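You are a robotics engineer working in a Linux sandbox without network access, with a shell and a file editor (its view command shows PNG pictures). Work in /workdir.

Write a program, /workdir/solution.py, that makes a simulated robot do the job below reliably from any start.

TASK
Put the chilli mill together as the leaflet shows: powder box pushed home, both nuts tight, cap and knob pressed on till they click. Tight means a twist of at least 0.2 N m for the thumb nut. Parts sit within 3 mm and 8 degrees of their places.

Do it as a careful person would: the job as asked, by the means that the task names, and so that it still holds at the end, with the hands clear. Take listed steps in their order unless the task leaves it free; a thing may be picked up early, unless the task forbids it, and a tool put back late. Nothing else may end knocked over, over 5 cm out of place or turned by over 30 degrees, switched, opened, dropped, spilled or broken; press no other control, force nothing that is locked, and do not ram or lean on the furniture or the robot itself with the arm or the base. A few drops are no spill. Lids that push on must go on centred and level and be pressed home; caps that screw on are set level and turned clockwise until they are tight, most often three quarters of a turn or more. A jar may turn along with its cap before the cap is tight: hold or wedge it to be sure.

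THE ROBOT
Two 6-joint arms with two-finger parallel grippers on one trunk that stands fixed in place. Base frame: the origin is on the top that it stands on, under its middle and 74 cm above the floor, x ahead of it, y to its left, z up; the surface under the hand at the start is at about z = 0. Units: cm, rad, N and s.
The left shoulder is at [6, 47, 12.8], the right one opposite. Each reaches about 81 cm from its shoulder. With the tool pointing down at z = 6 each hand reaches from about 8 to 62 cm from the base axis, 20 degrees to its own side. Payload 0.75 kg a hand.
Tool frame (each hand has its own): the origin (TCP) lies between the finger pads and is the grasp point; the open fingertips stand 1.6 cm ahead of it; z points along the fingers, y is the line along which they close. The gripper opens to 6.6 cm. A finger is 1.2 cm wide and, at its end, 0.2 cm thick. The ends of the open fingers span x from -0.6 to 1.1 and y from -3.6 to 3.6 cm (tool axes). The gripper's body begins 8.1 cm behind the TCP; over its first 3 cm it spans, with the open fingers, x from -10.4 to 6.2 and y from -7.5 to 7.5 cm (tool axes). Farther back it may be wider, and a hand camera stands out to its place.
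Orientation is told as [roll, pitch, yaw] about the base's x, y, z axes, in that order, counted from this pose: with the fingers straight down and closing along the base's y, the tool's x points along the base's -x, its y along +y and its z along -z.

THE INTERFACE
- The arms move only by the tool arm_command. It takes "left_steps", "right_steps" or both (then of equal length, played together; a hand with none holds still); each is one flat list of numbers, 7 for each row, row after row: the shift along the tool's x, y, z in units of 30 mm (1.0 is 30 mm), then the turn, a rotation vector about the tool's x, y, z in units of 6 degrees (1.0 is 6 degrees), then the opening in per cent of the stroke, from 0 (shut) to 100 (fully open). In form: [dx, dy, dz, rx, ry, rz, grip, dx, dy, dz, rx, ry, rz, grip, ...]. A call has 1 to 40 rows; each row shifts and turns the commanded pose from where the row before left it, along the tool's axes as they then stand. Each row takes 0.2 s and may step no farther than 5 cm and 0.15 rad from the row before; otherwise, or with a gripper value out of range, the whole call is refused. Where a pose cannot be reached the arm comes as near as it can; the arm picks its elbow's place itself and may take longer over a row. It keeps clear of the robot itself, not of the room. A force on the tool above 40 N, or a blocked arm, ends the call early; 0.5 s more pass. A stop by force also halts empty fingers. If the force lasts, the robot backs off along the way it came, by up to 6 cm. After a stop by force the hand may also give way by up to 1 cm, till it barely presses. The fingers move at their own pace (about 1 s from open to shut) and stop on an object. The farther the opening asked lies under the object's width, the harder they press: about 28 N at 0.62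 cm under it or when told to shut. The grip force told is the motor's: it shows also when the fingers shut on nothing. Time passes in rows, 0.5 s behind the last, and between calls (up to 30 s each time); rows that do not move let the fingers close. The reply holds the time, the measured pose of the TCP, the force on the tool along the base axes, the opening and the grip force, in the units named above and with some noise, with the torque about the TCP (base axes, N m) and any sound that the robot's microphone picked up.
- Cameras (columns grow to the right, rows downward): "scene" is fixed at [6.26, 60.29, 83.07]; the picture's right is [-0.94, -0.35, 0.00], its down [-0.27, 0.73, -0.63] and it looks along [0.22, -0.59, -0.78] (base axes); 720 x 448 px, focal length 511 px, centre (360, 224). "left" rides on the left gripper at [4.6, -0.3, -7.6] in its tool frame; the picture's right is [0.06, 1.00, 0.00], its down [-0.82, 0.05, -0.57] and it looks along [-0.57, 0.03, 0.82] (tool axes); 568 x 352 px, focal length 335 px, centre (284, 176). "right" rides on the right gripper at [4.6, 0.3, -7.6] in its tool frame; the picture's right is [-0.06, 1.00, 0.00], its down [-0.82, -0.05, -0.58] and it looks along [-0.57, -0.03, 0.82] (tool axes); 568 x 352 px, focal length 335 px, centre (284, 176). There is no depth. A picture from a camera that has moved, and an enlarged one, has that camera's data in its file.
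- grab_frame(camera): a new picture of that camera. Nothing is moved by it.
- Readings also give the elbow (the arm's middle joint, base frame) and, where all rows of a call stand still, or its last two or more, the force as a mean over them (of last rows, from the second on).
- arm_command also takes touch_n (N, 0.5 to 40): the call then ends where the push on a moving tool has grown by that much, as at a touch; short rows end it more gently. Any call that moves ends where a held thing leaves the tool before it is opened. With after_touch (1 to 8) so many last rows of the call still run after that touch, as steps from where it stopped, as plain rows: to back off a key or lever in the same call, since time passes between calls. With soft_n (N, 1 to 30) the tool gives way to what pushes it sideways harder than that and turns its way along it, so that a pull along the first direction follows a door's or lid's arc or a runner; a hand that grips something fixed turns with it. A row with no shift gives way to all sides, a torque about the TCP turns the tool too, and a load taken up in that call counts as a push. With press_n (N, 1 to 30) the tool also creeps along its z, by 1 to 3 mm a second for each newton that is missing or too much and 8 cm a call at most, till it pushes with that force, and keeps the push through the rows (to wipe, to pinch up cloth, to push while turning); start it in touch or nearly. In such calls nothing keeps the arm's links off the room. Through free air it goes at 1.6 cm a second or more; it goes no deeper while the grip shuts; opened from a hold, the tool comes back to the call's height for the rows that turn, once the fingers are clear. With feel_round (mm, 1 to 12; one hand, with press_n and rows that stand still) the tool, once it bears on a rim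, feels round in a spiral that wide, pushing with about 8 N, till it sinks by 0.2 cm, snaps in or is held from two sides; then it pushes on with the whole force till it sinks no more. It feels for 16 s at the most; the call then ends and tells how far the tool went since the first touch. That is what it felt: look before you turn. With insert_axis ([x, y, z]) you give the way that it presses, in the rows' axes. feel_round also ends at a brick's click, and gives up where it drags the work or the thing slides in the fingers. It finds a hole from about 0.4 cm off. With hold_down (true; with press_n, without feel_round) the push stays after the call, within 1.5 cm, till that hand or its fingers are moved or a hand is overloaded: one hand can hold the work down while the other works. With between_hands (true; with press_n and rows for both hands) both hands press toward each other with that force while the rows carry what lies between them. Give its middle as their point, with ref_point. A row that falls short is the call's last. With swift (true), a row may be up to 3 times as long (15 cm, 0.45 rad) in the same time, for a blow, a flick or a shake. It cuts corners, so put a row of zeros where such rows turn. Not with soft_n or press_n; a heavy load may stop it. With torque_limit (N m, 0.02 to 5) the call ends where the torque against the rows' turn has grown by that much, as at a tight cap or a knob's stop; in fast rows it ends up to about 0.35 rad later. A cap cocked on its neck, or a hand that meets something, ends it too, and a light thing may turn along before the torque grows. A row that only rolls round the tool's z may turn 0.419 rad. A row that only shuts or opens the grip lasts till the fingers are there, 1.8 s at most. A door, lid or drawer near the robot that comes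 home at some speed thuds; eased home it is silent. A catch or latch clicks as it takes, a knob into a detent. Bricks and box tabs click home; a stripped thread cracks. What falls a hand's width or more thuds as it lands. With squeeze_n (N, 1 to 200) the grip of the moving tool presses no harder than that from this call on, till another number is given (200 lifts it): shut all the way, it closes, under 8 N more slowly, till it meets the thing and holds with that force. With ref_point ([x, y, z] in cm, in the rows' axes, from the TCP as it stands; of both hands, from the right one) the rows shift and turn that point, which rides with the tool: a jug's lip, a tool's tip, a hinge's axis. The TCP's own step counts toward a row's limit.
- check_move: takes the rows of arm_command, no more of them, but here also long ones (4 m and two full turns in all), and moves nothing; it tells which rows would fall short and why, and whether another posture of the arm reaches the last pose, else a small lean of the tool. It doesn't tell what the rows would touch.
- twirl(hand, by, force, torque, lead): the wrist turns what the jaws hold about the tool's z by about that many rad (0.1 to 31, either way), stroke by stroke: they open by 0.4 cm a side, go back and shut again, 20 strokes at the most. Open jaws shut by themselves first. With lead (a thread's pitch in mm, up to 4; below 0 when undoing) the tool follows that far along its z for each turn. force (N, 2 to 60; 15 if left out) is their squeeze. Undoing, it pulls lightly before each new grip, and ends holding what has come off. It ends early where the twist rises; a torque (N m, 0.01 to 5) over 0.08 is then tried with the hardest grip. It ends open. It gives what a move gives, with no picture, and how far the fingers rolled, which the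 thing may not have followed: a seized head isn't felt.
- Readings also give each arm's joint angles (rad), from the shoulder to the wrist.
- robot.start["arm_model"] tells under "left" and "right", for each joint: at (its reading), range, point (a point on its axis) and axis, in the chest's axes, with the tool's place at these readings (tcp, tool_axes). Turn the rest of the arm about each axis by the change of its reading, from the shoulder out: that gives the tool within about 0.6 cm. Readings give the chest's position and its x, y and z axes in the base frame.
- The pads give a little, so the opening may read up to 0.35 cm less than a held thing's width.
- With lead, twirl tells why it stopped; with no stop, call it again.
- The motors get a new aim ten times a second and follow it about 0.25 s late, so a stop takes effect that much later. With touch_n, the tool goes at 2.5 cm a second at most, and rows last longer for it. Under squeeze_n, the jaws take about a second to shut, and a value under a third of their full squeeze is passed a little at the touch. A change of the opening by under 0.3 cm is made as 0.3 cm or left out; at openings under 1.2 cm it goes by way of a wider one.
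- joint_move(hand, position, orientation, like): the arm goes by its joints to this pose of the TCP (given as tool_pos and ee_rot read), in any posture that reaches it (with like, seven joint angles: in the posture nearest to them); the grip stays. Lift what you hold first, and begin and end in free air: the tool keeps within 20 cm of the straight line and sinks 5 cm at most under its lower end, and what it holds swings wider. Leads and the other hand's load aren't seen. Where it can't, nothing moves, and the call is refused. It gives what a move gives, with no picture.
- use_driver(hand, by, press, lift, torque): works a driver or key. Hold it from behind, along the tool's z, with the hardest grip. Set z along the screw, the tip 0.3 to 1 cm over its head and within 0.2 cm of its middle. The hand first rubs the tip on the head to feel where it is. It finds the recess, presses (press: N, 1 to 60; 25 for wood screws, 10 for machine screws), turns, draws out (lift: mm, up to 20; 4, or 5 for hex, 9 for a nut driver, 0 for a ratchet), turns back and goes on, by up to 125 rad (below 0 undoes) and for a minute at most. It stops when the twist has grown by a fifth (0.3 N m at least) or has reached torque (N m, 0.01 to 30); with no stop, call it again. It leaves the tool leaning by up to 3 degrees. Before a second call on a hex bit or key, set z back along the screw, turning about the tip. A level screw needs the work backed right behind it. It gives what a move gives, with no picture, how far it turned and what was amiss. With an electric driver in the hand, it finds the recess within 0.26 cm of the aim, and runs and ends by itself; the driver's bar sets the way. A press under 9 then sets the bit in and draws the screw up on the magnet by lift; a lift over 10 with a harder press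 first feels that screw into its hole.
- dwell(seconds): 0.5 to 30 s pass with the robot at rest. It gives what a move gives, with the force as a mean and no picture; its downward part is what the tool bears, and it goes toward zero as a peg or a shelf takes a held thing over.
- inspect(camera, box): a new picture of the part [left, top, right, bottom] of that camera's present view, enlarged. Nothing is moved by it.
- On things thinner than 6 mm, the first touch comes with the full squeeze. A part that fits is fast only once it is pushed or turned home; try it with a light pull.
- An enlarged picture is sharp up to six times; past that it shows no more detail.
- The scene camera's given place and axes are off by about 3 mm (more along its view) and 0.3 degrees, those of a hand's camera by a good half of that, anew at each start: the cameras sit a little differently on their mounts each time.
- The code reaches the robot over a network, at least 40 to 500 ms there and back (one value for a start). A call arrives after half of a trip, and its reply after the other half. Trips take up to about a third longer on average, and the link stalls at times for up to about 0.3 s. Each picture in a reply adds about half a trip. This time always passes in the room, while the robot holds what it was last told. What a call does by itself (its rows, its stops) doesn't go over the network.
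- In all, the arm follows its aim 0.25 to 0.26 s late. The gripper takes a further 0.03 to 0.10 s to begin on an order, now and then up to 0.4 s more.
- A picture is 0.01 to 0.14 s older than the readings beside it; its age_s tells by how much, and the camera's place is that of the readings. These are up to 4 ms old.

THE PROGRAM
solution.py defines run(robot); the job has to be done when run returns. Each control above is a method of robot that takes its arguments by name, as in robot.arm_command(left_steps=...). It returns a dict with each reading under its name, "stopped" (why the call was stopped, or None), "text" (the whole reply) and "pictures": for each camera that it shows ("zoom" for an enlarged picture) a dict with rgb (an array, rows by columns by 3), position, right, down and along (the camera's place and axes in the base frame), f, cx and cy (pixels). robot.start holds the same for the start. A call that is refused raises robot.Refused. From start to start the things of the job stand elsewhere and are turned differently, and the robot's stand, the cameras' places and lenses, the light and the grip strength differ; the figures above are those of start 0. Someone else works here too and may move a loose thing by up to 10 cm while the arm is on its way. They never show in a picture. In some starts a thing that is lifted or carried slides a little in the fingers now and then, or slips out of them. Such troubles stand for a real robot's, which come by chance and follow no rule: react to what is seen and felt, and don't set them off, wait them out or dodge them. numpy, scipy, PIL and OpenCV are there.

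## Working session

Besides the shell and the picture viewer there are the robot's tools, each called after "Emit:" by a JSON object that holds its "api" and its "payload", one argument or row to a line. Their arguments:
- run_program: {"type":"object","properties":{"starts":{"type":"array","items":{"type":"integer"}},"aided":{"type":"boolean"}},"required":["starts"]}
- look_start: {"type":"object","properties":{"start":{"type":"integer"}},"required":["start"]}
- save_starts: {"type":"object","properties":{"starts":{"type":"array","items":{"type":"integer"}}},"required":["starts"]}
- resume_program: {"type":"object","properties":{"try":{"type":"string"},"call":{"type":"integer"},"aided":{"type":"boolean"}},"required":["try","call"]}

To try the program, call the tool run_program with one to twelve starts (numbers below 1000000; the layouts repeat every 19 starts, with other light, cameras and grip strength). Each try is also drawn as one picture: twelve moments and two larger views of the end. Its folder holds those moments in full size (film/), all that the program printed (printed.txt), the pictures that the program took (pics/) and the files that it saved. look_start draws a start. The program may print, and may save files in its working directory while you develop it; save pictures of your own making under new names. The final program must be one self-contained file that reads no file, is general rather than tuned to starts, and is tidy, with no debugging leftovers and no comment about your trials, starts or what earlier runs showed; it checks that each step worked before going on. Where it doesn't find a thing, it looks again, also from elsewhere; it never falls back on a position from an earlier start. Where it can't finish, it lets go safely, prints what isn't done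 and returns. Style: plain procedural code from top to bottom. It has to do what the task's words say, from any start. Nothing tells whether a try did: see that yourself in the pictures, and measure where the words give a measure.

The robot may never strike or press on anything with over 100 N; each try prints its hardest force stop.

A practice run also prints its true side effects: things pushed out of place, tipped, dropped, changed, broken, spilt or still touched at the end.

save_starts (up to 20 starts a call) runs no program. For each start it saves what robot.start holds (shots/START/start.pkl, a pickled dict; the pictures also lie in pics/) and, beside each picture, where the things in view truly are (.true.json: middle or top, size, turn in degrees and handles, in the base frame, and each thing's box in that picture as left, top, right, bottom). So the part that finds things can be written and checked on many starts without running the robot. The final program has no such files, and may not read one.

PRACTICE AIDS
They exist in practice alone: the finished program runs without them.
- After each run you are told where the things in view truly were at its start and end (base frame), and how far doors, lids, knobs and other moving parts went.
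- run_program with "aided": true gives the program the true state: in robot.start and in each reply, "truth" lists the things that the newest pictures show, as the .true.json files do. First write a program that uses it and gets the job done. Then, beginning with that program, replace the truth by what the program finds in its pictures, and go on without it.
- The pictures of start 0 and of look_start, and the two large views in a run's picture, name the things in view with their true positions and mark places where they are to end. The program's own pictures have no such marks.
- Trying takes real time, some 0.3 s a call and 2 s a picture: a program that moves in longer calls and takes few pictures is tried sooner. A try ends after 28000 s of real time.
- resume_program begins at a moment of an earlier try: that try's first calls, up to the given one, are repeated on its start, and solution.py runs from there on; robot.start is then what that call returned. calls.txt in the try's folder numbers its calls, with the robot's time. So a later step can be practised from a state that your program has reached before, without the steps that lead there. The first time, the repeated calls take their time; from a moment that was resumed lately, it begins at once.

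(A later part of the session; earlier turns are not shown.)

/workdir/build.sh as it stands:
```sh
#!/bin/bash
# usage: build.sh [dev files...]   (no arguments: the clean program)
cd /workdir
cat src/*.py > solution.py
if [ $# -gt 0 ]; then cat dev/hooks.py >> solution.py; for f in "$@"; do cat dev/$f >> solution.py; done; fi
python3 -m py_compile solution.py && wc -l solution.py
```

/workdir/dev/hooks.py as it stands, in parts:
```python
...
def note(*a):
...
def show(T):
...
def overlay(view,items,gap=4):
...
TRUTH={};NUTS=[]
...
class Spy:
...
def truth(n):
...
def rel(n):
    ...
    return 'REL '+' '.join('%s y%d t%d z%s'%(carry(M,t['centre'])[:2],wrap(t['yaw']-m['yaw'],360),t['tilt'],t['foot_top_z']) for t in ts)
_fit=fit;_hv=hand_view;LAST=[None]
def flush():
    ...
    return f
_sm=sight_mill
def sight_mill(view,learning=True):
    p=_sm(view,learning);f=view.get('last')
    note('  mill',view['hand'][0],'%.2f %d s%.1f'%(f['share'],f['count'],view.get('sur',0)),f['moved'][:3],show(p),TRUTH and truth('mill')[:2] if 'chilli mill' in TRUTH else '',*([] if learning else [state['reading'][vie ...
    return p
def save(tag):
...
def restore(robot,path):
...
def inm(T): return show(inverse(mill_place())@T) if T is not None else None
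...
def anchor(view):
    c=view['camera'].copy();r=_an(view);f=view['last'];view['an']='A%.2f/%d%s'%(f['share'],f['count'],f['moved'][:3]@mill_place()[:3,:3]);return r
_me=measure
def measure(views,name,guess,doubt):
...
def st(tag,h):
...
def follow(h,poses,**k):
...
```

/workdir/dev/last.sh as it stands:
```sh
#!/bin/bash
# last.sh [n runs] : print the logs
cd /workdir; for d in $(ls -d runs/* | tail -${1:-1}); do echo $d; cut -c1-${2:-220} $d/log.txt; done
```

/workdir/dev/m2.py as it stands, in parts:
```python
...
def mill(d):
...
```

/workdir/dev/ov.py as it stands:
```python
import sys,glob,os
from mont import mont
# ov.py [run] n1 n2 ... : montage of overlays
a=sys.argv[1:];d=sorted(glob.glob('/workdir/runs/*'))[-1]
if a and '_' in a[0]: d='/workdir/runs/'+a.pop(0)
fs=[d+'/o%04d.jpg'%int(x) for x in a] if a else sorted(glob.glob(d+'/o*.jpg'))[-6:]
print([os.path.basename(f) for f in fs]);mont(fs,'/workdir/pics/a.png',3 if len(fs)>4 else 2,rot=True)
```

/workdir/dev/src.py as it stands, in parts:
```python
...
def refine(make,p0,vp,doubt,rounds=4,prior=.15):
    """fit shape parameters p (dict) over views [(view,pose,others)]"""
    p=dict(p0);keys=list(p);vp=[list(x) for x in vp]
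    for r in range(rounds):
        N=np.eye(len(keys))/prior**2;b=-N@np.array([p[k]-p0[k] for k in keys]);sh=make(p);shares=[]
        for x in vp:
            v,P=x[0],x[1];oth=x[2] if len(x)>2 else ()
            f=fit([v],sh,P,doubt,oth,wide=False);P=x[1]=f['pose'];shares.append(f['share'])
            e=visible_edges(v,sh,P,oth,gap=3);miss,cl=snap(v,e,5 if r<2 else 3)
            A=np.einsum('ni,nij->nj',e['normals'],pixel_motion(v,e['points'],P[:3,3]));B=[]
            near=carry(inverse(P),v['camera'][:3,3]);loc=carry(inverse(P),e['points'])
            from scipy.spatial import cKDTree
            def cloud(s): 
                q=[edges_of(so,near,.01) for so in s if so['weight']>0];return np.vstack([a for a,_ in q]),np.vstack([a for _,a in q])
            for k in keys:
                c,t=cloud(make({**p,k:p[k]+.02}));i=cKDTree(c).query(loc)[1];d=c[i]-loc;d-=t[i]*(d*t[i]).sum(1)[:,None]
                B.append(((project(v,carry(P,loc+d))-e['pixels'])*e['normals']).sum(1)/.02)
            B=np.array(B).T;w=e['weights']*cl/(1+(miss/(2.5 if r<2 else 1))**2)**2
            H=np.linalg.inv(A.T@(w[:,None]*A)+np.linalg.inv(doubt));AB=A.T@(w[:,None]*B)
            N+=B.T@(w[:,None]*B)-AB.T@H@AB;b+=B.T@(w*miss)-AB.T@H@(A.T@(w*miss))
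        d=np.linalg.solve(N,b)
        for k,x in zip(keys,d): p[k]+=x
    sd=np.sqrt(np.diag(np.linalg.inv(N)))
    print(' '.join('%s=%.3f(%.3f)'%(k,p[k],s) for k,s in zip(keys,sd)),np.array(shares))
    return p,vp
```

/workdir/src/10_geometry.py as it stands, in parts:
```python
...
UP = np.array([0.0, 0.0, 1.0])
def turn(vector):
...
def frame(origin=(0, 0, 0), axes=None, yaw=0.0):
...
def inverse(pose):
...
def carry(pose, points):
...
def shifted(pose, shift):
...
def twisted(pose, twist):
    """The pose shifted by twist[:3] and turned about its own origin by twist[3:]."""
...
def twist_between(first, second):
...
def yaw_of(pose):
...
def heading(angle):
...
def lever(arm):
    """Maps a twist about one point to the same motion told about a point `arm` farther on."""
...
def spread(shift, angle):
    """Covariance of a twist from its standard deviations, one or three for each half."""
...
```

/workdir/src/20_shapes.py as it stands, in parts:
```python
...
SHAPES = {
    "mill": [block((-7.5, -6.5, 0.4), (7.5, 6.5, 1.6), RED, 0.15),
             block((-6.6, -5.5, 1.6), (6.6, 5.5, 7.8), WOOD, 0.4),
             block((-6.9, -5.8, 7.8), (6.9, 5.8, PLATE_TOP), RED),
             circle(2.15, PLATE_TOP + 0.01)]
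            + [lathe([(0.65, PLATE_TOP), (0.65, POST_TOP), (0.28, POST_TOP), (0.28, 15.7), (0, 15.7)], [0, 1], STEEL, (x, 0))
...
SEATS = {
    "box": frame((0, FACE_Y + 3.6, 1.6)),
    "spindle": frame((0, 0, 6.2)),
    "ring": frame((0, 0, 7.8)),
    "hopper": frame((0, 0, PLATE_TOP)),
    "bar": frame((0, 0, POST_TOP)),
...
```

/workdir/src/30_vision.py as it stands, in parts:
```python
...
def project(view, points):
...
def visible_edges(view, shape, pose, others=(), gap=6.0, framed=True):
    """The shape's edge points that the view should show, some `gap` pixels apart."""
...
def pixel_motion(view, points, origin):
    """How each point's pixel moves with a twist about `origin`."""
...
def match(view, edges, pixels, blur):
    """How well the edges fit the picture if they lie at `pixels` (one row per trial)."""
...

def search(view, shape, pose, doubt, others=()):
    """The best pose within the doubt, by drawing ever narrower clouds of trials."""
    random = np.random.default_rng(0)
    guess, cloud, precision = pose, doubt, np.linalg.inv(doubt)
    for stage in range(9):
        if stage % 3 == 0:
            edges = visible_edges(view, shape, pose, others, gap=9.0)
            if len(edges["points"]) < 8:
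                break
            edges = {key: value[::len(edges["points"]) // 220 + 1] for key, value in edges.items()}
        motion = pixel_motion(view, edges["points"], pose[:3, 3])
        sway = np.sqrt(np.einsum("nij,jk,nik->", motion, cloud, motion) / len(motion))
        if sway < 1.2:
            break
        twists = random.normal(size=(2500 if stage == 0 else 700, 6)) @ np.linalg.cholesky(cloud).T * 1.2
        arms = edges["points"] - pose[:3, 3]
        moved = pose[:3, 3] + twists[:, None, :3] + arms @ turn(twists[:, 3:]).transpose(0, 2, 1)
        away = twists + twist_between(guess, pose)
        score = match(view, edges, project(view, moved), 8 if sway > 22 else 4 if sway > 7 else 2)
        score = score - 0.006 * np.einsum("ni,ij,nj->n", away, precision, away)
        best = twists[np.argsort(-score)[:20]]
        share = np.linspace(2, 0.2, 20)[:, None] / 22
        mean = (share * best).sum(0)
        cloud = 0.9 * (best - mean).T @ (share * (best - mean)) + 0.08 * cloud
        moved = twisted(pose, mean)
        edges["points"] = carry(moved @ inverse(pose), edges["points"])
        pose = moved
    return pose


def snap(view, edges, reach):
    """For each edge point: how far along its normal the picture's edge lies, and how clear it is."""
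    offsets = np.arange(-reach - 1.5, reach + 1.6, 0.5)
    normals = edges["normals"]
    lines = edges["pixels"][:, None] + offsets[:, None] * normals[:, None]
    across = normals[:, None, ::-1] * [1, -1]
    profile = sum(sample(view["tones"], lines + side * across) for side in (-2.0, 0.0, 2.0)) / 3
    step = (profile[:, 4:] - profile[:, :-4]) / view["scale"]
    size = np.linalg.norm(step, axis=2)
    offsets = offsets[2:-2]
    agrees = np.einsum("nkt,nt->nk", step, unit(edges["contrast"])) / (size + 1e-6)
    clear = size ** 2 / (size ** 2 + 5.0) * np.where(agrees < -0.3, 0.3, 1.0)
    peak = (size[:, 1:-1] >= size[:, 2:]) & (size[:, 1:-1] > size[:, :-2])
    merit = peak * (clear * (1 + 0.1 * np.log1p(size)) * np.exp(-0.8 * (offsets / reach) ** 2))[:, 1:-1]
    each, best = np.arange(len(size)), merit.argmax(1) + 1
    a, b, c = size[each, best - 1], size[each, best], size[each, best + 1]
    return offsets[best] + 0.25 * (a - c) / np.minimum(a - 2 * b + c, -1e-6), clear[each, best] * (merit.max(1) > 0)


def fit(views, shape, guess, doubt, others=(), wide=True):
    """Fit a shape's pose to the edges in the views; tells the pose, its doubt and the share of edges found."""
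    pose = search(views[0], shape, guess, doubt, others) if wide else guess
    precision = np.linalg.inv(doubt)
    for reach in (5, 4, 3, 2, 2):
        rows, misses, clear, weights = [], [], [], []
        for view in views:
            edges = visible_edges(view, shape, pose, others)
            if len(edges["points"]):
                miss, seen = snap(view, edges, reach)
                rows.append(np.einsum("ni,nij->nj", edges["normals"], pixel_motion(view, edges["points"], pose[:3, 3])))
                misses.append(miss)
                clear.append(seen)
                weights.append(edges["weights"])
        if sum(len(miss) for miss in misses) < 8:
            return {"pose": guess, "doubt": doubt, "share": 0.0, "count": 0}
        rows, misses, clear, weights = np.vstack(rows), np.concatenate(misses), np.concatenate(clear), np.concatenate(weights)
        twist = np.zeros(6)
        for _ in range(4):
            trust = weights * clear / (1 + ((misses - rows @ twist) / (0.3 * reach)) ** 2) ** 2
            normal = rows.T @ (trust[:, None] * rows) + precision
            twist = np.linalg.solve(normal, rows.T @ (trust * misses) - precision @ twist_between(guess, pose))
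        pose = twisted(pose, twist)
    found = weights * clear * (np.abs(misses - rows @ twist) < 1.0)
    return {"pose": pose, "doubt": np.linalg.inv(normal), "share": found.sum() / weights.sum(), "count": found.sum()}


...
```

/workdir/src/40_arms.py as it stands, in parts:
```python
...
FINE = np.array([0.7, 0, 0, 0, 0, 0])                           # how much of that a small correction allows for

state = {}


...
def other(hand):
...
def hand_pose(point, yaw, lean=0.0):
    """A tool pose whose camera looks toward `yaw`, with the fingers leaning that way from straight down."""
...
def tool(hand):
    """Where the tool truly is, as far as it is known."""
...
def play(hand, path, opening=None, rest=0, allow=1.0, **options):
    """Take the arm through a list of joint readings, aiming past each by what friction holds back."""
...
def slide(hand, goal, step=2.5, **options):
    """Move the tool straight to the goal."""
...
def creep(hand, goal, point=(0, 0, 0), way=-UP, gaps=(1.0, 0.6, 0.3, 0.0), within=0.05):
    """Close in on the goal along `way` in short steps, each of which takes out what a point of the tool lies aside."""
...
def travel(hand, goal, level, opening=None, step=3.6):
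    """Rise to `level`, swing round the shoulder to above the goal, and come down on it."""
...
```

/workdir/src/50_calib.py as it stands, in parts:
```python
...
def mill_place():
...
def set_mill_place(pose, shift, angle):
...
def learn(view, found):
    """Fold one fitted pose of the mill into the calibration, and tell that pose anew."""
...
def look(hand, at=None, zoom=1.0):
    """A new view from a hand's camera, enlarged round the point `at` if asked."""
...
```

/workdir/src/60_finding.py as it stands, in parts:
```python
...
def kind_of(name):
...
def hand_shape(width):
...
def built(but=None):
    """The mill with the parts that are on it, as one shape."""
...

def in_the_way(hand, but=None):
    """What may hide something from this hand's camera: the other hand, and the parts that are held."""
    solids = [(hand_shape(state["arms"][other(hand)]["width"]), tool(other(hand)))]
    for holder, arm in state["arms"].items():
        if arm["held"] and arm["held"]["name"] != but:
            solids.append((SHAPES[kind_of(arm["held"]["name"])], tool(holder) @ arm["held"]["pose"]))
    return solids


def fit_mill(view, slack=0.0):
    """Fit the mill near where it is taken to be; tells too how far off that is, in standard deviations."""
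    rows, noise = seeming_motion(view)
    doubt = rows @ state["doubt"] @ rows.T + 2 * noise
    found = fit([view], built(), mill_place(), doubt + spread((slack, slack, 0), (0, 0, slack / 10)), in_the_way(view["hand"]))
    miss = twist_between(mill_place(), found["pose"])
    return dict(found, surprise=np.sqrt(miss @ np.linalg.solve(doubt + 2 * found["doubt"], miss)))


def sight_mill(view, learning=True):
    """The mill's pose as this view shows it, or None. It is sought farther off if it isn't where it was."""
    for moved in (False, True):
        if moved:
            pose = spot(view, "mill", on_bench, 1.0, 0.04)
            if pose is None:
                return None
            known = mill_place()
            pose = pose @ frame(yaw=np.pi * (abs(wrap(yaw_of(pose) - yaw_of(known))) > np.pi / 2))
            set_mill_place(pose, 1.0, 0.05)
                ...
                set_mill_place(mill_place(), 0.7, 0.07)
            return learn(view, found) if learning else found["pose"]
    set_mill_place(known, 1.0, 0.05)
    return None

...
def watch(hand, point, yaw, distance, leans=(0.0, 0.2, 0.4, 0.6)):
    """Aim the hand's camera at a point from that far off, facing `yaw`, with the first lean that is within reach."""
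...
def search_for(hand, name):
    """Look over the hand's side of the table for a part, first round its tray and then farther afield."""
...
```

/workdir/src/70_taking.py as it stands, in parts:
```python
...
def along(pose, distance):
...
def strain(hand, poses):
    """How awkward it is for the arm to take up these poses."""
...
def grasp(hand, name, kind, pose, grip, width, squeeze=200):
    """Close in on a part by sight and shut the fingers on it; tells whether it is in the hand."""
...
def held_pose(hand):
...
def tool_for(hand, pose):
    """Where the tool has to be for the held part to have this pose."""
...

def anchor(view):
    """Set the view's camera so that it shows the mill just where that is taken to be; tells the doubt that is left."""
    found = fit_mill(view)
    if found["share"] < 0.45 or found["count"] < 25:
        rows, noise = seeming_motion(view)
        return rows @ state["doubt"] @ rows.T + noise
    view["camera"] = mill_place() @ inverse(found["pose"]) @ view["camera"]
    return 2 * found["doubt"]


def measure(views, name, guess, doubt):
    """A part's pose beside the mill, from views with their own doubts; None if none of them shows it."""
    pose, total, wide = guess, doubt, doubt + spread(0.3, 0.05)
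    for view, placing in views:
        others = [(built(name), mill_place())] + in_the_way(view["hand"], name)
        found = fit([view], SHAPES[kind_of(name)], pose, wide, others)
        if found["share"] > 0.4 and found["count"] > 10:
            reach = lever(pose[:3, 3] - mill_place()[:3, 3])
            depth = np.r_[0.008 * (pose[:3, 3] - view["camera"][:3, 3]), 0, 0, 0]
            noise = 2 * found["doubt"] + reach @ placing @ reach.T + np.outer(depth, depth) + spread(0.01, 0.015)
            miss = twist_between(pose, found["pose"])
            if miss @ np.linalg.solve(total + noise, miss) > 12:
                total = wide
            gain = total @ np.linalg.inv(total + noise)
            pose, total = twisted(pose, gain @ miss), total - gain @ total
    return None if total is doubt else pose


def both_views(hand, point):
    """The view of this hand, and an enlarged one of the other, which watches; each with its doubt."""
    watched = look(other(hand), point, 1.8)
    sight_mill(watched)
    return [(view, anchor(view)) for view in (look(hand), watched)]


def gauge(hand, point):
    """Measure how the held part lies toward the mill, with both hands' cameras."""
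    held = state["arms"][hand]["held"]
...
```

View /workdir/pics/a.png

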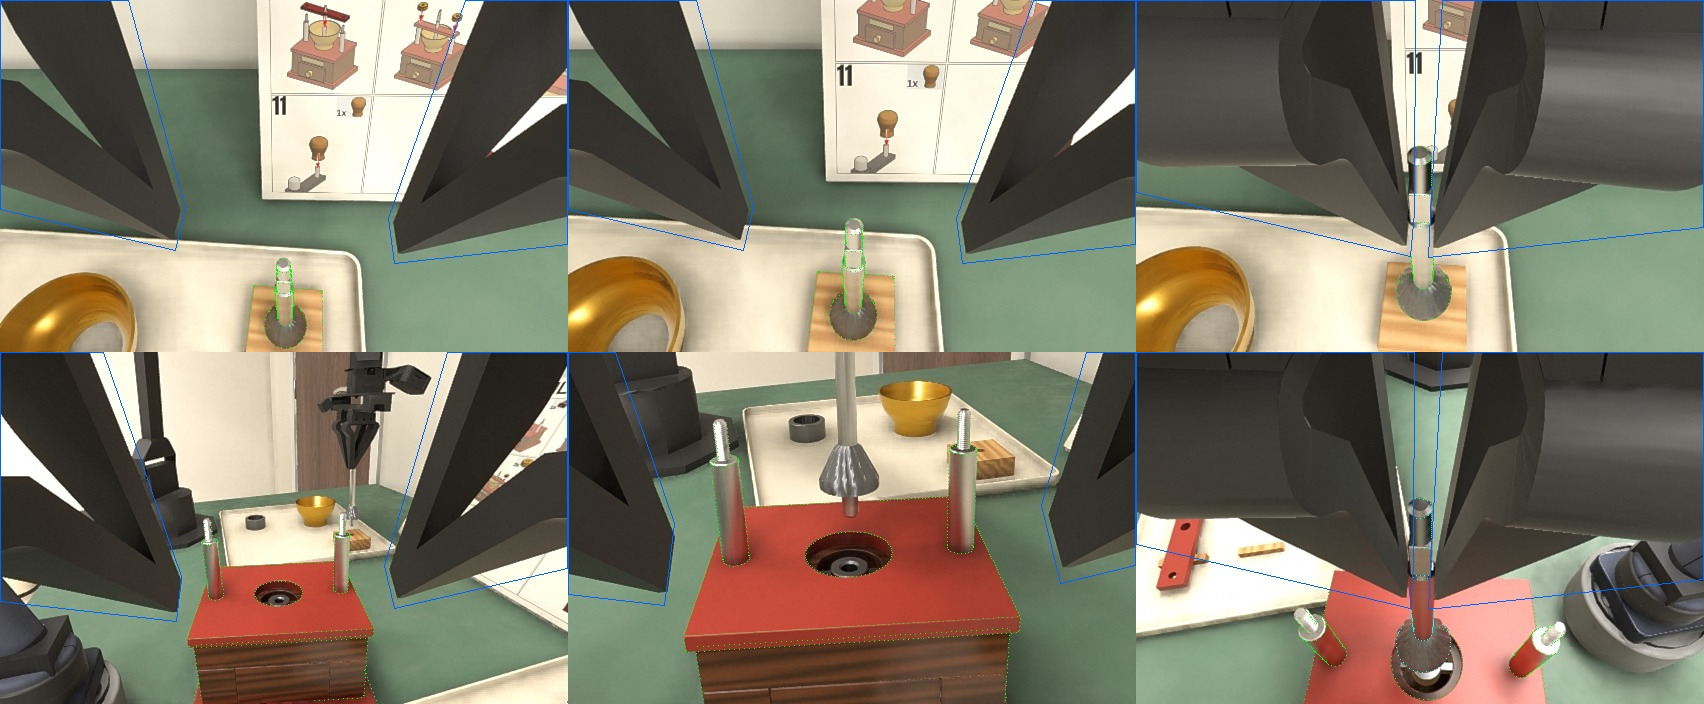

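```bash
cd /workdir; python3 - <<'E'
p='src/60_finding.py';s=open(p).read()
s=s.replace('''            return learn(view, found) if learning else found["pose"]''','''            return learn(view, found) if learning or found["surprise"] > 3 else found["pose"]''')
open(p,'w').write(s)
p='src/70_taking.py';s=open(p).read()
s=s.replace("    sight_mill(watched)\n","    sight_mill(watched, learning=False)\n")
s+='''

def above(hand, seat, height):
    """The tool's pose that holds the part that high over its seat."""
    return tool_for(hand, shifted(mill_place() @ seat, height * UP))


def height_over(hand, seat):
    return held_pose(hand)[2, 3] - seat[2, 3]


def sink(hand, seat, height, step=0.35):
    """Creep down till the held part is that high over its seat, keeping its foot over the seat."""
    count = max(1, int(np.ceil((height_over(hand, seat) - height) / step)))
    gaps = step * np.arange(count)[::-1]
    creep(hand, above(hand, seat, height), state["arms"][hand]["held"]["pose"][:3, 3], gaps=gaps)
'''
open(p,'w').write(s)
p='dev/hooks.py';s=open(p).read()
s=s.replace(",*([] if learning else [state['reading'][view['hand']+k] for k in ('_force','_moment','_width')]))",")")
s=s.replace("    note('  mill',view","    if learning or view.get('sur',9)>2: note('  mill',view")
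open(p,'w').write(s)
E
cat > dev/t1.py <<'E'
def run(robot):
    robot=Spy(robot);restore(robot,'/workdir/runs/023_start29/state_a.pkl')
    try:
        h='left';p=carry(mill_place(),(0,0,10));seat=SEATS['spindle']@frame(yaw=np.pi/2);TRACE[0]=1
        set_mill_place(mill_place(),.5,.03);sight_mill(look('right'));sight_mill(look(h))
        gauge(h,p)
        sink(h,seat,2.6,.6);gauge(h,p)
        sink(h,seat,1.85);gauge(h,p)
        for z in (1.4,1.0): follow(h,[above(h,seat,z)],allow=FINE)
        gauge(h,p)
        save('a')
    except Exception: note(traceback.format_exc())
    flush()
E
./build.sh t1.py
```

```text
1408 solution.py
```

Emit:
{"api": "resume_program", "payload": {
  "try": "023_start29",
  "call": 155,
  "aided": true
}}

```text
start 29: the program ran to its end; ended at 211 s after 26 calls; force stops 0; side effects: ml spindle is still touched; picture: runs/024_start29/film.png
truly, at the start (base frame, cm): chilli mill middle [31.2, 9.6, 7.9], turned -27.0 degrees; powder box middle [24.2, 30.3, 2.4], turned -93.0 degrees; burr spindle middle [38.2, 26.9, 7.5], turned -93.0 degrees; ring burr middle [24.1, 42.3, 1.5], turned -93.0 degrees; brass hopper middle [36.5, 40.0, 2.8], turned -93.0 degrees; red bridge bar middle [40.0, -16.0, 1.6], turned -90.0 degrees; white spacer middle [24.0, -24.0, 1.4], turned -90.0 degrees; black crank middle [40.4, -34.4, 1.8], turned 171.0 degrees; thumb nut middle [24.0, -11.0, 1.1], turned -90.0 degrees; thumb nut middle [24.0, -17.5, 1.1], turned -90.0 degrees; domed cap middle [24.0, -30.0, 1.4], turned -90.0 degrees; wooden crank knob middle [33.5, -29.0, 2.2], turned -90.0 degrees; crank tray middle [31.5, -21.0, 0.7], turned -90.0 degrees; leaflet middle [58.6, 8.0, 13.3], turned -91.0 degrees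; burr tray middle [30.8, 37.4, 1.2], turned -93.0 degrees
truly, at the end (base frame, cm): chilli mill middle [18.5, 2.8, 7.9], turned 167.0 degrees; powder box middle [19.0, 4.8, 3.5], turned 167.0 degrees; burr spindle middle [18.4, 2.7, 13.9], turned 167.0 degrees; ring burr middle [24.1, 42.3, 1.5], turned -93.0 degrees; brass hopper middle [36.5, 40.0, 2.8], turned -93.0 degrees; red bridge bar middle [40.0, -16.0, 1.6], turned -90.0 degrees; white spacer middle [24.0, -24.0, 1.4], turned -90.0 degrees; black crank middle [40.4, -34.4, 1.8], turned 171.0 degrees; crank tray middle [31.5, -21.0, 0.7], turned -90.0 degrees; burr tray middle [30.8, 37.4, 1.2], turned -93.0 degrees; leaflet middle [58.6, 8.0, 13.3], turned -91.0 degrees
```

```bash
cd /workdir; dev/last.sh; cd dev; python3 ov.py
```

```text
runs/024_start29
 156   194   mill r 0.80 152 s0.3 [-0.04 -0.08 -0.06] (18.62 3.17 -0.05 y166.4 t0.1) ([18.5, 2.8, 7.9], 167.0)
 157   194   mill l 0.60 64 s1.4 [-0.1  -0.29  0.01] (18.53 2.98 0.02 y166.2 t0.1) ([18.5, 2.8, 7.9], 167.0)
 159   194   meas spindle (-0.20 -0.31 10.71 y89.8 t1.1) -> (-0.20 0.02 10.72 y89.8 t1.2) REL [-0.19 -0.04] y-1 t1 z[10.6, 24.0]
 159   194       l A0.60/65[0.   0.12 0.02] 0.72/42 (-0.21 0.05 10.76 y90.1 t1.6)
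 159   194       r A0.77/235[ 0.   -0.03 -0.03] 0.85/51 (-0.20 -0.03 10.68 y89.8 t1.4)
 160   197       . (0.17 0.15 10.63 y89.8 t1.0) err [0.09 0.05 0.03] [ 0.52 -0.4  -0.16] [-2.7, 9.0, -4.7]
 161   198       . (0.07 0.01 10.34 y90.1 t0.4) err [0.04 0.02 0.34] [-0.05 -0.13  0.15] [0.5, -2.1, 2.3]
 162   198       . (-0.02 -0.07 9.28 y90.2 t0.4) err [-0.05 -0.03 -0.12] [-0.2  -0.14  0.17] [-0.1, -3.1, 2.9]
 163   199       . (-0.04 -0.04 8.80 y90.2 t0.4) err [-0.07 -0.04  0.  ] [ 0.   -0.11  0.03] [0.5, -2.5, 2.3]
 164   200       . (-0.02 -0.07 8.65 y90.1 t0.3) err [-0.01 -0.04 -0.15] [-0.17  0.02 -0.07] [1.7, -3.6, 3.3]
 165   200       . (-0.05 -0.08 8.61 y90.0 t0.3) err [-0.   -0.06 -0.05] [-0.11  0.23 -0.12] [-0.2, 3.4, -1.6]
 166   201       . (0.12 -0.01 8.58 y90.1 t0.3) err [ 0.12 -0.01 -0.03] [0.02 0.   0.11] [-2.3, 7.4, -3.4]
 167   202       . (0.11 0.06 8.54 y90.1 t0.3) err [ 0.11  0.06 -0.04] [0. 0. 0.] [-4.3, 10.8, -5.1]
 169   202   meas spindle (0.06 0.07 8.50 y90.0 t0.2) -> (0.05 0.08 8.47 y90.0 t0.3) REL [0.07 0.12] y-1 t0 z[8.4, 21.8]
 169   202       l A0.61/75[0.01 0.12 0.02] 0.36/27 (-0.24 -0.71 8.45 y89.3 t5.8)
 169   202       r A0.76/221[ 0.02 -0.03 -0.04] 0.72/53 (0.05 0.03 8.44 y90.0 t0.3)
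 170   204       . (0.06 0.10 8.49 y90.1 t0.3) err [0.04 0.11 0.09] [-0.04 -0.08  0.08] [0.0, -0.7, 1.8]
 171   204       . (-0.06 0.10 8.09 y90.1 t0.3) err [-0.06  0.1   0.04] [-0.    0.    0.03] [0.8, -4.2, 3.2]
 172   205       . (-0.02 -0.11 7.80 y90.2 t0.6) err [-0.07 -0.05 -0.26] [-0.29 -0.23  0.06] [2.1, -5.3, 2.4]
 173   206       . (-0.01 -0.10 7.77 y90.1 t0.6) err [-0.03 -0.04 -0.03] [-0.26 -0.09  0.07] [1.6, -3.7, 2.9]
 174   207       . (-0.04 -0.07 7.69 y90.1 t0.5) err [-0.03 -0.03 -0.08] [-0.2   0.02 -0.01] [1.6, -5.6, 2.1]
 175   208       . (0.00 0.10 7.38 y89.9 t0.3) err [ 0.02  0.09 -0.31] [ 0.04  0.08 -0.18] [1.4, -2.7, 0.0]
 177   208   meas spindle (-0.04 0.13 7.40 y89.9 t0.2) -> (-0.01 -0.47 7.33 y89.9 t2.4) REL [-0.02  0.1 ] y-1 t1 z[7.3, 20.7]
 177   208       l A0.58/78[0.   0.14 0.04] 0.55/32 (0.02 -0.50 7.33 y89.9 t3.2)
 177   208       r A0.78/233[ 0.02 -0.03 -0.03] 0.67/60 (-0.04 -0.31 7.32 y89.8 t0.3)
 178   210       . (0.15 -0.13 6.71 y90.0 t1.4) err [-0.    0.13 -0.89] [-1.23 -0.74 -0.04] [3.0, -12.9, 2.8]
 179   210       . (0.10 -0.02 7.18 y89.9 t0.1) err [ 0.08 -0.01 -0.02] [-0.04 -0.11 -0.08] [2.7, -12.0, 2.1]
 181   210   meas spindle (0.05 -0.04 7.18 y89.9 t0.1) -> (-0.02 -0.48 7.13 y90.0 t2.9) REL [0.07 0.12] y0 t1 z[7.1, 20.6]
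 181   210       l A0.58/79[-0.01  0.12  0.02] 0.52/29 (0.01 -0.51 7.15 y90.0 t3.6)
 181   210       r A0.77/230[ 0.02 -0.03 -0.03] 0.70/64 (-0.04 -0.45 7.09 y89.9 t1.3)
 181   210 SAVED a
['o0168.jpg', 'o0169.jpg', 'o0176.jpg', 'o0177.jpg', 'o0180.jpg', 'o0181.jpg']
```

View /workdir/pics/a.png

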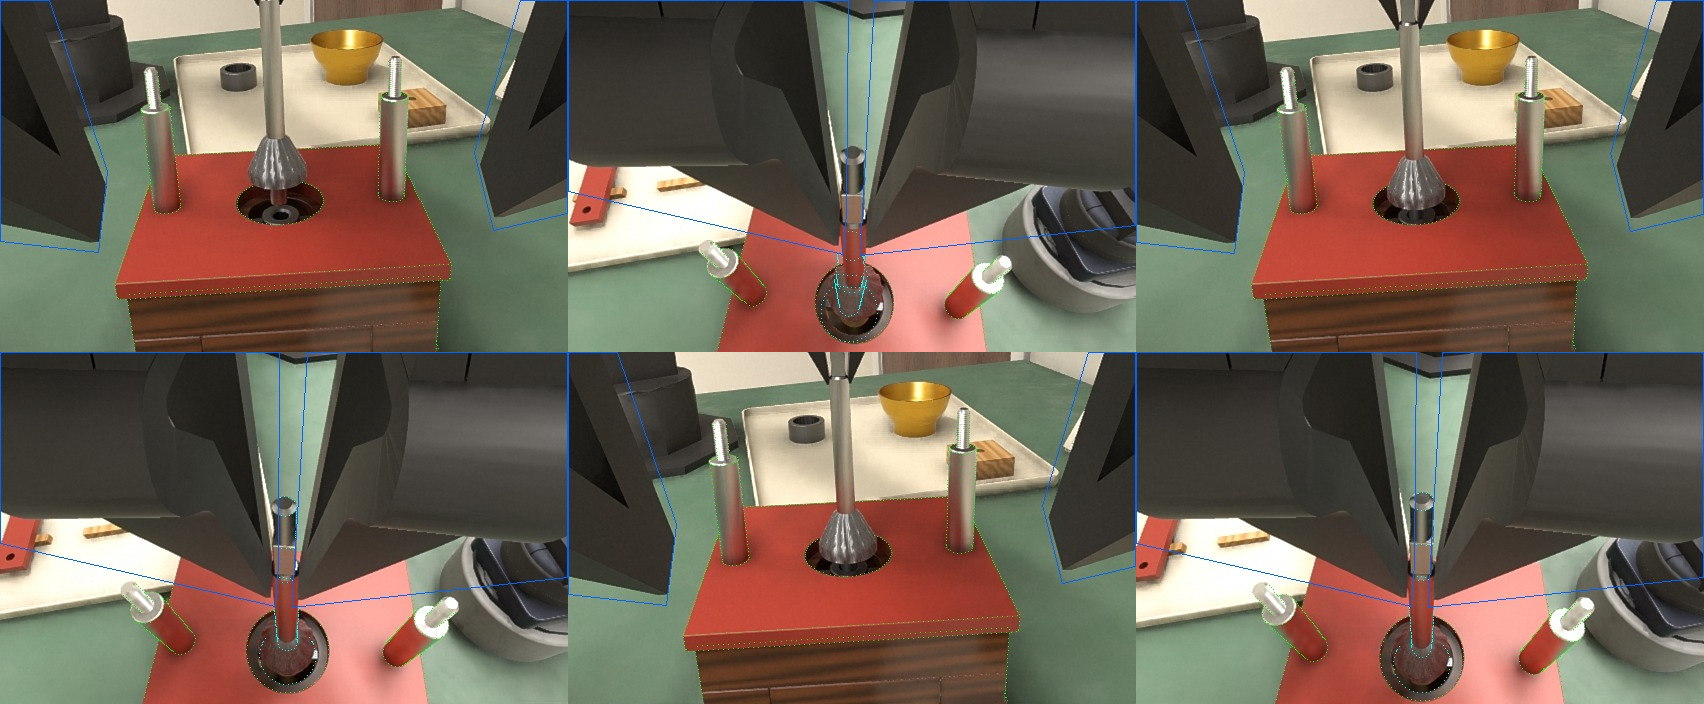

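```bash
cd /workdir; python3 - <<'E'
p='src/30_vision.py';s=open(p).read()
a=s.index('def search(');b=s.index('def snap')
s=s[:a]+'''def search(views, shape, pose, doubt, others):
    """The best pose within the doubt, by drawing ever narrower clouds of trials."""
    random = np.random.default_rng(0)
    guess, cloud, precision = pose, doubt, np.linalg.inv(doubt)
    for stage in range(9):
        if stage % 3 == 0:
            shown = [(view, visible_edges(view, shape, pose, others(view), gap=9.0)) for view in views]
            shown = [(view, {key: value[::len(value) // 220 + 1] for key, value in edges.items()}, pose)
                     for view, edges in shown if len(edges["points"]) >= 8]
        twists = random.normal(size=(2500 if stage == 0 else 700, 6)) @ np.linalg.cholesky(cloud).T * 1.2
        away = twists + twist_between(guess, pose)
        score, widest = -0.006 * np.einsum("ni,ij,nj->n", away, precision, away), 0.0
        for view, edges, then in shown:
            points = carry(pose @ inverse(then), edges["points"])
            motion = pixel_motion(view, points, pose[:3, 3])
            sway = np.sqrt(np.einsum("nij,jk,nik->", motion, cloud, motion) / len(motion))
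            moved = pose[:3, 3] + twists[:, None, :3] + (points - pose[:3, 3]) @ turn(twists[:, 3:]).transpose(0, 2, 1)
            score += match(view, edges, project(view, moved), 8 if sway > 22 else 4 if sway > 7 else 2) / len(shown)
            widest = max(widest, sway)
        if widest < 1.2:
            break
        best = twists[np.argsort(-score)[:20]]
        share = np.linspace(2, 0.2, 20)[:, None] / 22
        mean = (share * best).sum(0)
        cloud = 0.9 * (best - mean).T @ (share * (best - mean)) + 0.08 * cloud
        pose = twisted(pose, mean)
    return pose


'''+s[b:]
s=s.replace('''def fit(views, shape, guess, doubt, others=(), wide=True):
    """Fit a shape's pose to the edges in the views; tells the pose, its doubt and the share of edges found."""
    pose = search(views[0], shape, guess, doubt, others) if wide else guess
''','''def fit(views, shape, guess, doubt, others=lambda view: ()):
    """Fit a shape's pose to the edges in the views; tells the pose, its doubt and the share of edges found."""
    pose = search(views, shape, guess, doubt, others)
''')
s=s.replace("            edges = visible_edges(view, shape, pose, others)\n            if len","            edges = visible_edges(view, shape, pose, others(view))\n            if len")
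open(p,'w').write(s)
p='src/60_finding.py';s=open(p).read()
s=s.replace('''def in_the_way(hand, but=None):
    """What may hide something from this hand's camera: the other hand, and the parts that are held."""
    solids = [(hand_shape(state["arms"][other(hand)]["width"]), tool(other(hand)))]
''','''def in_the_way(view, but=None):
    """What may hide something in this view: the other hand, and the parts that are held."""
    hand = other(view["hand"])
    solids = [(hand_shape(state["arms"][hand]["width"]), tool(hand))]
''').replace('in_the_way(view["hand"]))','in_the_way)')
open(p,'w').write(s)
p='src/70_taking.py';s=open(p).read()
a=s.index('def anchor');b=s.index('def above')
s=s[:a]+'''def anchor(view):
    """Set the view's camera so that it shows the mill just where that is taken to be, if it shows enough of it."""
    found = fit_mill(view)
    if found["share"] < 0.45 or found["count"] < 25:
        return False
    view["camera"] = mill_place() @ inverse(found["pose"]) @ view["camera"]
    return True


def both_views(hand, point):
    """An enlarged view from the other hand, which watches, and this hand's own: those that show the mill."""
    watched = look(other(hand), point, 1.8)
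    sight_mill(watched, learning=False)
    return [view for view in (watched, look(hand)) if anchor(view)]


def measure(views, name, guess, doubt):
    return fit(views, SHAPES[kind_of(name)], guess, doubt, lambda view: in_the_way(view, name) + [(built(name), mill_place())])


def grip_doubt(hand, slip):
    """The doubt of the held part's pose: a little all round, and `slip` in the plane of the finger pads."""
    motion = lever(held_pose(hand)[:3, 3] - tool(hand)[:3, 3]) @ np.kron(np.eye(2), tool(hand)[:3, :3])
    return spread(0.12, 0.006) + motion @ spread((slip, 0, slip), (0.005, slip / 4, slip / 12)) @ motion.T


def gauge(hand, point):
    """Measure how the held part lies toward the mill; tells whether it was seen in the hand."""
    held, views = state["arms"][hand]["held"], both_views(hand, point)
    firm, slipped = (measure(views, held["name"], held_pose(hand), grip_doubt(hand, slip)) for slip in (0.04, 0.4))
    found = slipped if slipped["share"] > firm["share"] + 0.08 else firm
    if found["share"] > 0.4:
        held["pose"] = inverse(tool(hand)) @ found["pose"]
    return found["share"] > 0.4


'''+s[b:]
open(p,'w').write(s)

p='dev/hooks.py';s=open(p).read()
a=s.index('_fit=fit');b=s.index('_sm=sight_mill')
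s=s[:a]+'''_fit=fit;_hv=hand_view;LAST=[]
def flush(keep=0):
    while len(LAST)>keep:
        v=LAST.pop(0);cv2.imwrite('o%04d.jpg'%v['n'],overlay(dict(v,camera=np.eye(4)),v['items'][-4:]),[1,92])
def hand_view(h,p):
    flush(2);v=_hv(h,p);v['n']=_n[0];v['items']=[];LAST.append(v)
    pickle.dump(({k:v[k] for k in ('camera','tool','hand','white','covered')},{k:p[k] for k in ('rgb','f','cx','cy')},dict(TRUTH),state['arms'][h]['held'],dict(state['fitted']),mill_place(),state['arms'][h]['width']),open('v%04d.pkl'%_n[0],'wb'))
    return v
def fit(views,shape,guess,doubt,others=lambda v:()):
    f=_fit(views,shape,guess,doubt,others);f['moved']=twist_between(guess,f['pose'])
    for v in views:
        C=inverse(v['camera']);v['last']=f
        v['items']=[i for i in v['items'] if i[0][0] is not shape[0]]+[(shape,C@f['pose'],[(s,C@T) for s,T in others(v)])]
    return f
'''+s[b:]
a=s.index('_me=measure');b=s.index('def st(')
s=s[:a]+'''_me=measure;MEAS=[]
def measure(views,name,guess,doubt):
    f=_me(views,name,guess,doubt);MEAS.append('%.2f/%d %s'%(f['share'],f['count'],inm(f['pose'])));MEAS[:]=MEAS[-2:];f['views']=views;VIEWS[:]=views
    if not GAUGING[0]: note('  meas',name,inm(guess),'->',MEAS[-1],rel(name),' '.join(v['hand'][0]+v.get('an','') for v in views))
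    return f
_ga=gauge;GAUGING=[0];VIEWS=[]
def gauge(h,p):
    b=inm(held_pose(h));n=state['arms'][h]['held']['name'];GAUGING[0]=1
    r=_ga(h,p);GAUGING[0]=0;note('  gauge',n,b,'->',*MEAS,rel(n),' '.join(v['hand'][0]+v.get('an','') for v in VIEWS));return r
'''+s[b:]
s=s.replace("view['an']='A%.2f/%d%s'%(f['share'],f['count'],f['moved'][:3]@mill_place()[:3,:3])","view['an']='%.2f/%d'%(f['share'],f['count'])")
open(p,'w').write(s)
p='dev/src.py';s=open(p).read()
s=s.replace("f=fit([v],sh,P,doubt,oth,wide=False)","f=fit([v],sh,P,doubt,lambda v:oth)")
open(p,'w').write(s)
E
cat > dev/t1.py <<'E'
def run(robot):
    robot=Spy(robot);restore(robot,'/workdir/runs/023_start29/state_a.pkl')
    try:
        h='left';p=carry(mill_place(),(0,0,10));seat=SEATS['spindle']@frame(yaw=np.pi/2)
        set_mill_place(mill_place(),.5,.03);sight_mill(look('right'));sight_mill(look(h))
        gauge(h,p)
        for off in ((0,0),(.15,0),(0,.2),(-.2,-.2),(.3,-.1)):
            s=shifted(seat,(*off,0))
            creep(h,above(h,s,2.0),state['arms'][h]['held']['pose'][:3,3],gaps=(1.2,.7,.3,0),within=.5);gauge(h,p)
            r=play(h,[],rest=3,press_n=5,feel_round=4);st('felt',h);gauge(h,p)
            slide(h,above(h,seat,4),.8)
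        save('a')
    except Exception: note(traceback.format_exc())
    flush()
E
./build.sh t1.py
```

```text
1403 solution.py
```

Emit:
{"api": "resume_program", "payload": {
  "try": "023_start29",
  "call": 155,
  "aided": true
}}

```text
start 29: the program ran to its end; ended at 319 s after 54 calls; force stops 0; side effects: ml spindle is still touched; picture: runs/025_start29/film.png
truly, at the start (base frame, cm): chilli mill middle [31.2, 9.6, 7.9], turned -27.0 degrees; powder box middle [24.2, 30.3, 2.4], turned -93.0 degrees; burr spindle middle [38.2, 26.9, 7.5], turned -93.0 degrees; ring burr middle [24.1, 42.3, 1.5], turned -93.0 degrees; brass hopper middle [36.5, 40.0, 2.8], turned -93.0 degrees; red bridge bar middle [40.0, -16.0, 1.6], turned -90.0 degrees; white spacer middle [24.0, -24.0, 1.4], turned -90.0 degrees; black crank middle [40.4, -34.4, 1.8], turned 171.0 degrees; thumb nut middle [24.0, -11.0, 1.1], turned -90.0 degrees; thumb nut middle [24.0, -17.5, 1.1], turned -90.0 degrees; domed cap middle [24.0, -30.0, 1.4], turned -90.0 degrees; wooden crank knob middle [33.5, -29.0, 2.2], turned -90.0 degrees; crank tray middle [31.5, -21.0, 0.7], turned -90.0 degrees; leaflet middle [58.6, 8.0, 13.3], turned -91.0 degrees; burr tray middle [30.8, 37.4, 1.2], turned -93.0 degrees
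truly, at the end (base frame, cm): chilli mill middle [18.5, 2.8, 7.9], turned 167.0 degrees; powder box middle [19.0, 4.8, 3.5], turned 167.0 degrees; burr spindle middle [18.2, 3.3, 16.1], turned -170.0 degrees; ring burr middle [24.1, 42.3, 1.5], turned -93.0 degrees; brass hopper middle [36.5, 40.0, 2.8], turned -93.0 degrees; red bridge bar middle [40.0, -16.0, 1.6], turned -90.0 degrees; white spacer middle [24.0, -24.0, 1.4], turned -90.0 degrees; black crank middle [40.4, -34.4, 1.8], turned 171.0 degrees; domed cap middle [24.0, -30.0, 1.4], turned -90.0 degrees; wooden crank knob middle [33.5, -29.0, 2.2], turned -90.0 degrees; crank tray middle [31.5, -21.0, 0.7], turned -90.0 degrees; burr tray middle [30.8, 37.4, 1.2], turned -93.0 degrees; leaflet middle [58.6, 8.0, 13.3], turned -91.0 degrees
```

```bash
cd /workdir; dev/last.sh 1 260
```

```text
runs/025_start29
 156   194   mill r 0.83 156 s0.4 [-0.06 -0.09 -0.06] (18.61 3.16 -0.05 y166.5 t0.1) ([18.5, 2.8, 7.9], 167.0)
 157   194   mill l 0.60 64 s1.4 [-0.1  -0.29  0.03] (18.52 2.97 0.03 y166.2 t0.1) ([18.5, 2.8, 7.9], 167.0)
 159   194   gauge spindle (-0.19 -0.32 10.72 y89.8 t1.1) -> 0.75/91 (-0.18 0.04 10.72 y89.8 t1.5) 0.77/93 (-0.18 0.05 10.72 y89.7 t1.5) REL [-0.19 -0.04] y-1 t1 z[10.6, 24.0] r0.77/233 l0.58/62
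 165   200   gauge spindle (0.02 -0.13 7.94 y90.1 t0.4) -> 0.60/82 (-0.03 -0.09 7.94 y90.1 t0.2) 0.56/78 (-0.03 -0.56 7.81 y90.2 t2.4) REL [ 0.02 -0.1 ] y-1 t0 z[7.8, 21.2] r0.76/225 l0.60/77
 166   200    ! arm_command {'press_n': 5, 'feel_round': 4} ['the left tool went since the first touch: [-0.06, -0.37, -0.54]', 'stopped in row 3 (left hand): it sank and bears again, or is held from two sides; cp is now the measured one']
 166   213 felt (-0.23 0.57 5.72 y89.8 t1.4) [-0.3, -0.74, 7.69] 0.81
 168   213   gauge spindle (-0.23 0.57 5.72 y89.8 t1.4) -> 0.47/59 (-0.10 0.41 5.65 y89.8 t1.4) 0.58/68 (-0.08 -0.01 6.29 y89.8 t1.6) REL [-0.04  0.19] y2 t2 z[6.1, 19.6] r0.76/229 l0.59/89
 175   219   gauge spindle (0.24 -0.10 8.11 y89.8 t0.2) -> 0.65/91 (0.11 -0.01 8.10 y89.8 t0.8) 0.62/89 (0.11 -0.60 7.98 y89.6 t2.6) REL [ 0.22 -0.05] y2 t1 z[7.9, 21.4] r0.76/223 l0.63/83
 176   219    ! arm_command {'press_n': 5, 'feel_round': 4} ['the left tool went since the first touch: [0.32, -0.24, -0.55]']
 176   239 felt (-0.39 0.80 5.73 y89.2 t3.8) [-0.65, -1.96, 7.06] 0.87
 178   239   gauge spindle (-0.39 0.80 5.73 y89.2 t3.8) -> 0.39/51 (-0.24 0.78 5.69 y89.1 t3.8) 0.37/48 (-0.42 4.01 6.06 y89.3 t18.2) REL [-0.14  0.17] y13 t2 z[6.1, 19.6] r0.76/229 l0.62/93
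 185   246   gauge spindle (0.10 0.21 7.27 y90.1 t0.3) -> 0.51/72 (-0.05 0.39 7.52 y90.0 t0.9) 0.55/78 (-0.04 -0.60 7.45 y89.1 t5.3) REL [0.03 0.31] y8 t1 z[7.7, 21.2] r0.76/226 l0.60/83
 186   246    ! arm_command {'press_n': 5, 'feel_round': 4} ['the left tool went since the first touch: [-0.29, -0.1, -0.41]']
 186   265 felt (-0.04 1.05 7.12 y89.9 t2.9) [0.14, -2.02, 8.03] 0.84
 188   265   gauge spindle (-0.04 1.05 7.12 y89.9 t2.9) -> 0.37/61 (-0.09 1.08 7.17 y89.9 t2.9) 0.43/72 (-0.17 0.49 6.84 y89.5 t4.2) REL [0.2  0.46] y15 t3 z[7.6, 21.2] r0.74/219 l0.60/84
 195   271   gauge spindle (-0.21 -0.17 7.55 y89.8 t0.9) -> 0.34/53 (-0.23 0.00 7.57 y89.8 t0.8) 0.55/70 (-0.32 -0.98 7.99 y89.3 t4.7) REL [-0.25 -0.26] y16 t1 z[8.1, 21.6] r0.74/220 l0.60/81
 196   271    ! arm_command {'press_n': 5, 'feel_round': 4} ['the left tool went since the first touch: [-0.31, 0.26, -0.36]']
 196   290 felt (-0.14 -0.79 7.15 y89.3 t3.3) [0.76, -2.73, 7.64] 0.84
 198   290   gauge spindle (-0.14 -0.79 7.15 y89.3 t3.3) -> 0.37/60 (-0.35 -0.83 7.25 y89.3 t4.2) 0.41/66 (-0.36 -0.93 7.49 y87.5 t5.0) REL [-0.01 -0.41] y19 t4 z[7.6, 21.2] r0.73/217 l0.62/80
 205   296   gauge spindle (0.27 -0.12 8.10 y89.8 t0.4) -> 0.47/55 (0.22 0.22 8.40 y89.7 t0.9) 0.63/74 (0.22 0.18 8.79 y89.4 t2.7) REL [ 0.34 -0.13] y20 t3 z[8.6, 22.2] r0.72/214 l0.61/85
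 206   296    ! arm_command {'press_n': 5, 'feel_round': 4} ['the left tool went since the first touch: [-0.42, 0.13, -0.45]']
 206   316 felt (0.48 0.77 7.35 y89.2 t5.4) [0.74, -1.9, 7.71] 0.84
 208   316   gauge spindle (0.48 0.77 7.35 y89.2 t5.4) -> 0.30/50 (0.28 0.86 7.14 y89.2 t6.1) 0.35/49 (0.35 1.14 6.66 y89.0 t12.9) REL [0.7  0.06] y18 t6 z[7.5, 21.3] r0.74/221 l0.62/90
 209   320 SAVED a
```

```bash
cd /workdir; python3 - <<'E'
p='src/70_taking.py';s=open(p).read()
a=s.index('def sink')
s=s[:a]+'''def sink(hand, seat, height, step=0.35):
    """Creep down till the held part is that high over its seat, keeping its foot over the seat."""
    count = max(1, int(np.ceil((height_over(hand, seat) - height) / step)))
    gaps = step * np.arange(count)[::-1]
    creep(hand, above(hand, seat, height), state["arms"][hand]["held"]["pose"][:3, 3], gaps=gaps, within=0.3)


def enter(hand, seat, mouth):
    """Lower the held part into a fit that begins `mouth` over its seat. On the rim it is rubbed round, lightly."""
    sink(hand, seat, mouth + 0.15)
    follow(hand, [above(hand, seat, mouth - depth) for depth in (0.1, 0.35)], allow=FINE, rest=1)
    for radius in (0.07, 0.13, 0.19, 0.25):
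        if height_over(hand, seat) < mouth - 0.2:
            break
        ring = [shifted(seat, radius * heading(angle)) for angle in np.linspace(0, 2.5 * np.pi, 16)]
        follow(hand, [above(hand, place, mouth - 0.35) for place in ring], allow=RUBBING, rest=1)
    return height_over(hand, seat) < mouth - 0.2
'''
open(p,'w').write(s)
p='src/40_arms.py';s=open(p).read()
s=s.replace('''
state = {}''','''RUBBING = np.array([0.8, 0, 0.8, 0.8, 0.8, 0.8])                # and a rub, in which the shoulder keeps bearing down

state = {}''',1)
open(p,'w').write(s)
E
cat > dev/t1.py <<'E'
def run(robot):
    robot=Spy(robot);restore(robot,'/workdir/runs/022_start29/state_a.pkl')
    try:
        h='left';p=carry(mill_place(),(0,0,10))
        slide(h,along(tool(h),-5));state['fitted']['box']=SEATS['box']
        P=search_for(h,'stand');note(show(P),truth('spindle'))
        ch=[]
        for k in range(4):
            g=hand_pose((0,0,9.6),k*np.pi/2)@frame((-.2,0,0))
            for j in (0,2):
                s=SEATS['spindle']@frame(yaw=(j-k)*np.pi/2)
                ch.append((strain(h,[P@g,shifted(P@g,4*UP),mill_place()@s@g,shifted(mill_place()@s@g,4*UP)]),k,j,g,s))
        c,k,j,grip,seat=min(ch,key=lambda c:c[0]);note(c,k,j)
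        ok=grasp(h,'spindle','stand',P,grip,.9);note(ok,state['arms'][h]['width'],show(held_pose(h)),truth('spindle'))
        slide(h,shifted(tool(h),3.5*UP),.8)
        note(watch('right',p,yaw_of(mill_place())-np.pi/2,30,(.6,.5)))
        set_mill_place(mill_place(),.5,.03);sight_mill(look('right'))
        travel(h,shifted(above(h,seat,4.5),-7*mill_place()[:3,1]),20)
        slide(h,above(h,seat,4.2));sight_mill(look(h));state['seat']=seat;save('a')
        gauge(h,p)
        for off in ((0,0),(.15,0),(0,.15),(-.15,-.15),(0,-.2)):
            s=shifted(seat,(*off,0))
            sink(h,s,2.8,.6);gauge(h,p);TRACE[0]=1
            note('ENTER',off,enter(h,s,1.6));TRACE[0]=0;gauge(h,p)
            slide(h,shifted(tool(h),3*UP),.8)
    except Exception: note(traceback.format_exc())
    flush()
E
./build.sh t1.py
```

```text
1429 solution.py
```

Emit:
{"api": "resume_program", "payload": {
  "try": "022_start29",
  "call": 131,
  "aided": true
}}

```text
start 29: the program ran to its end; ended at 294 s after 97 calls; force stops 0; side effects: ml spindle is still touched; picture: runs/026_start29/film.png
truly, at the start (base frame, cm): chilli mill middle [31.2, 9.6, 7.9], turned -27.0 degrees; powder box middle [24.2, 30.3, 2.4], turned -93.0 degrees; burr spindle middle [38.2, 26.9, 7.5], turned -93.0 degrees; ring burr middle [24.1, 42.3, 1.5], turned -93.0 degrees; brass hopper middle [36.5, 40.0, 2.8], turned -93.0 degrees; red bridge bar middle [40.0, -16.0, 1.6], turned -90.0 degrees; white spacer middle [24.0, -24.0, 1.4], turned -90.0 degrees; black crank middle [40.4, -34.4, 1.8], turned 171.0 degrees; thumb nut middle [24.0, -11.0, 1.1], turned -90.0 degrees; thumb nut middle [24.0, -17.5, 1.1], turned -90.0 degrees; domed cap middle [24.0, -30.0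, 1.4], turned -90.0 degrees; wooden crank knob middle [33.5, -29.0, 2.2], turned -90.0 degrees; crank tray middle [31.5, -21.0, 0.7], turned -90.0 degrees; leaflet middle [58.6, 8.0, 13.3], turned -91.0 degrees; burr tray middle [30.8, 37.4, 1.2], turned -93.0 degrees
truly, at the end (base frame, cm): chilli mill middle [18.5, 2.8, 7.9], turned 167.0 degrees; powder box middle [19.0, 4.8, 3.5], turned 167.0 degrees; burr spindle middle [18.6, 2.7, 16.8], turned -113.0 degrees; ring burr middle [24.1, 42.3, 1.5], turned -93.0 degrees; brass hopper middle [36.5, 40.0, 2.8], turned -93.0 degrees; red bridge bar middle [40.0, -16.0, 1.6], turned -90.0 degrees; white spacer middle [24.0, -24.0, 1.4], turned -90.0 degrees; black crank middle [40.4, -34.4, 1.8], turned 171.0 degrees; thumb nut middle [24.0, -11.0, 1.1], turned -90.0 degrees; thumb nut middle [24.0, -17.5, 1.1], turned -90.0 degrees; crank tray middle [31.5, -21.0, 0.7], turned -90.0 degrees; burr tray middle [30.8, 37.4, 1.2], turned -93.0 degrees; leaflet middle [58.6, 8.0, 13.3], turned -91.0 degrees
```

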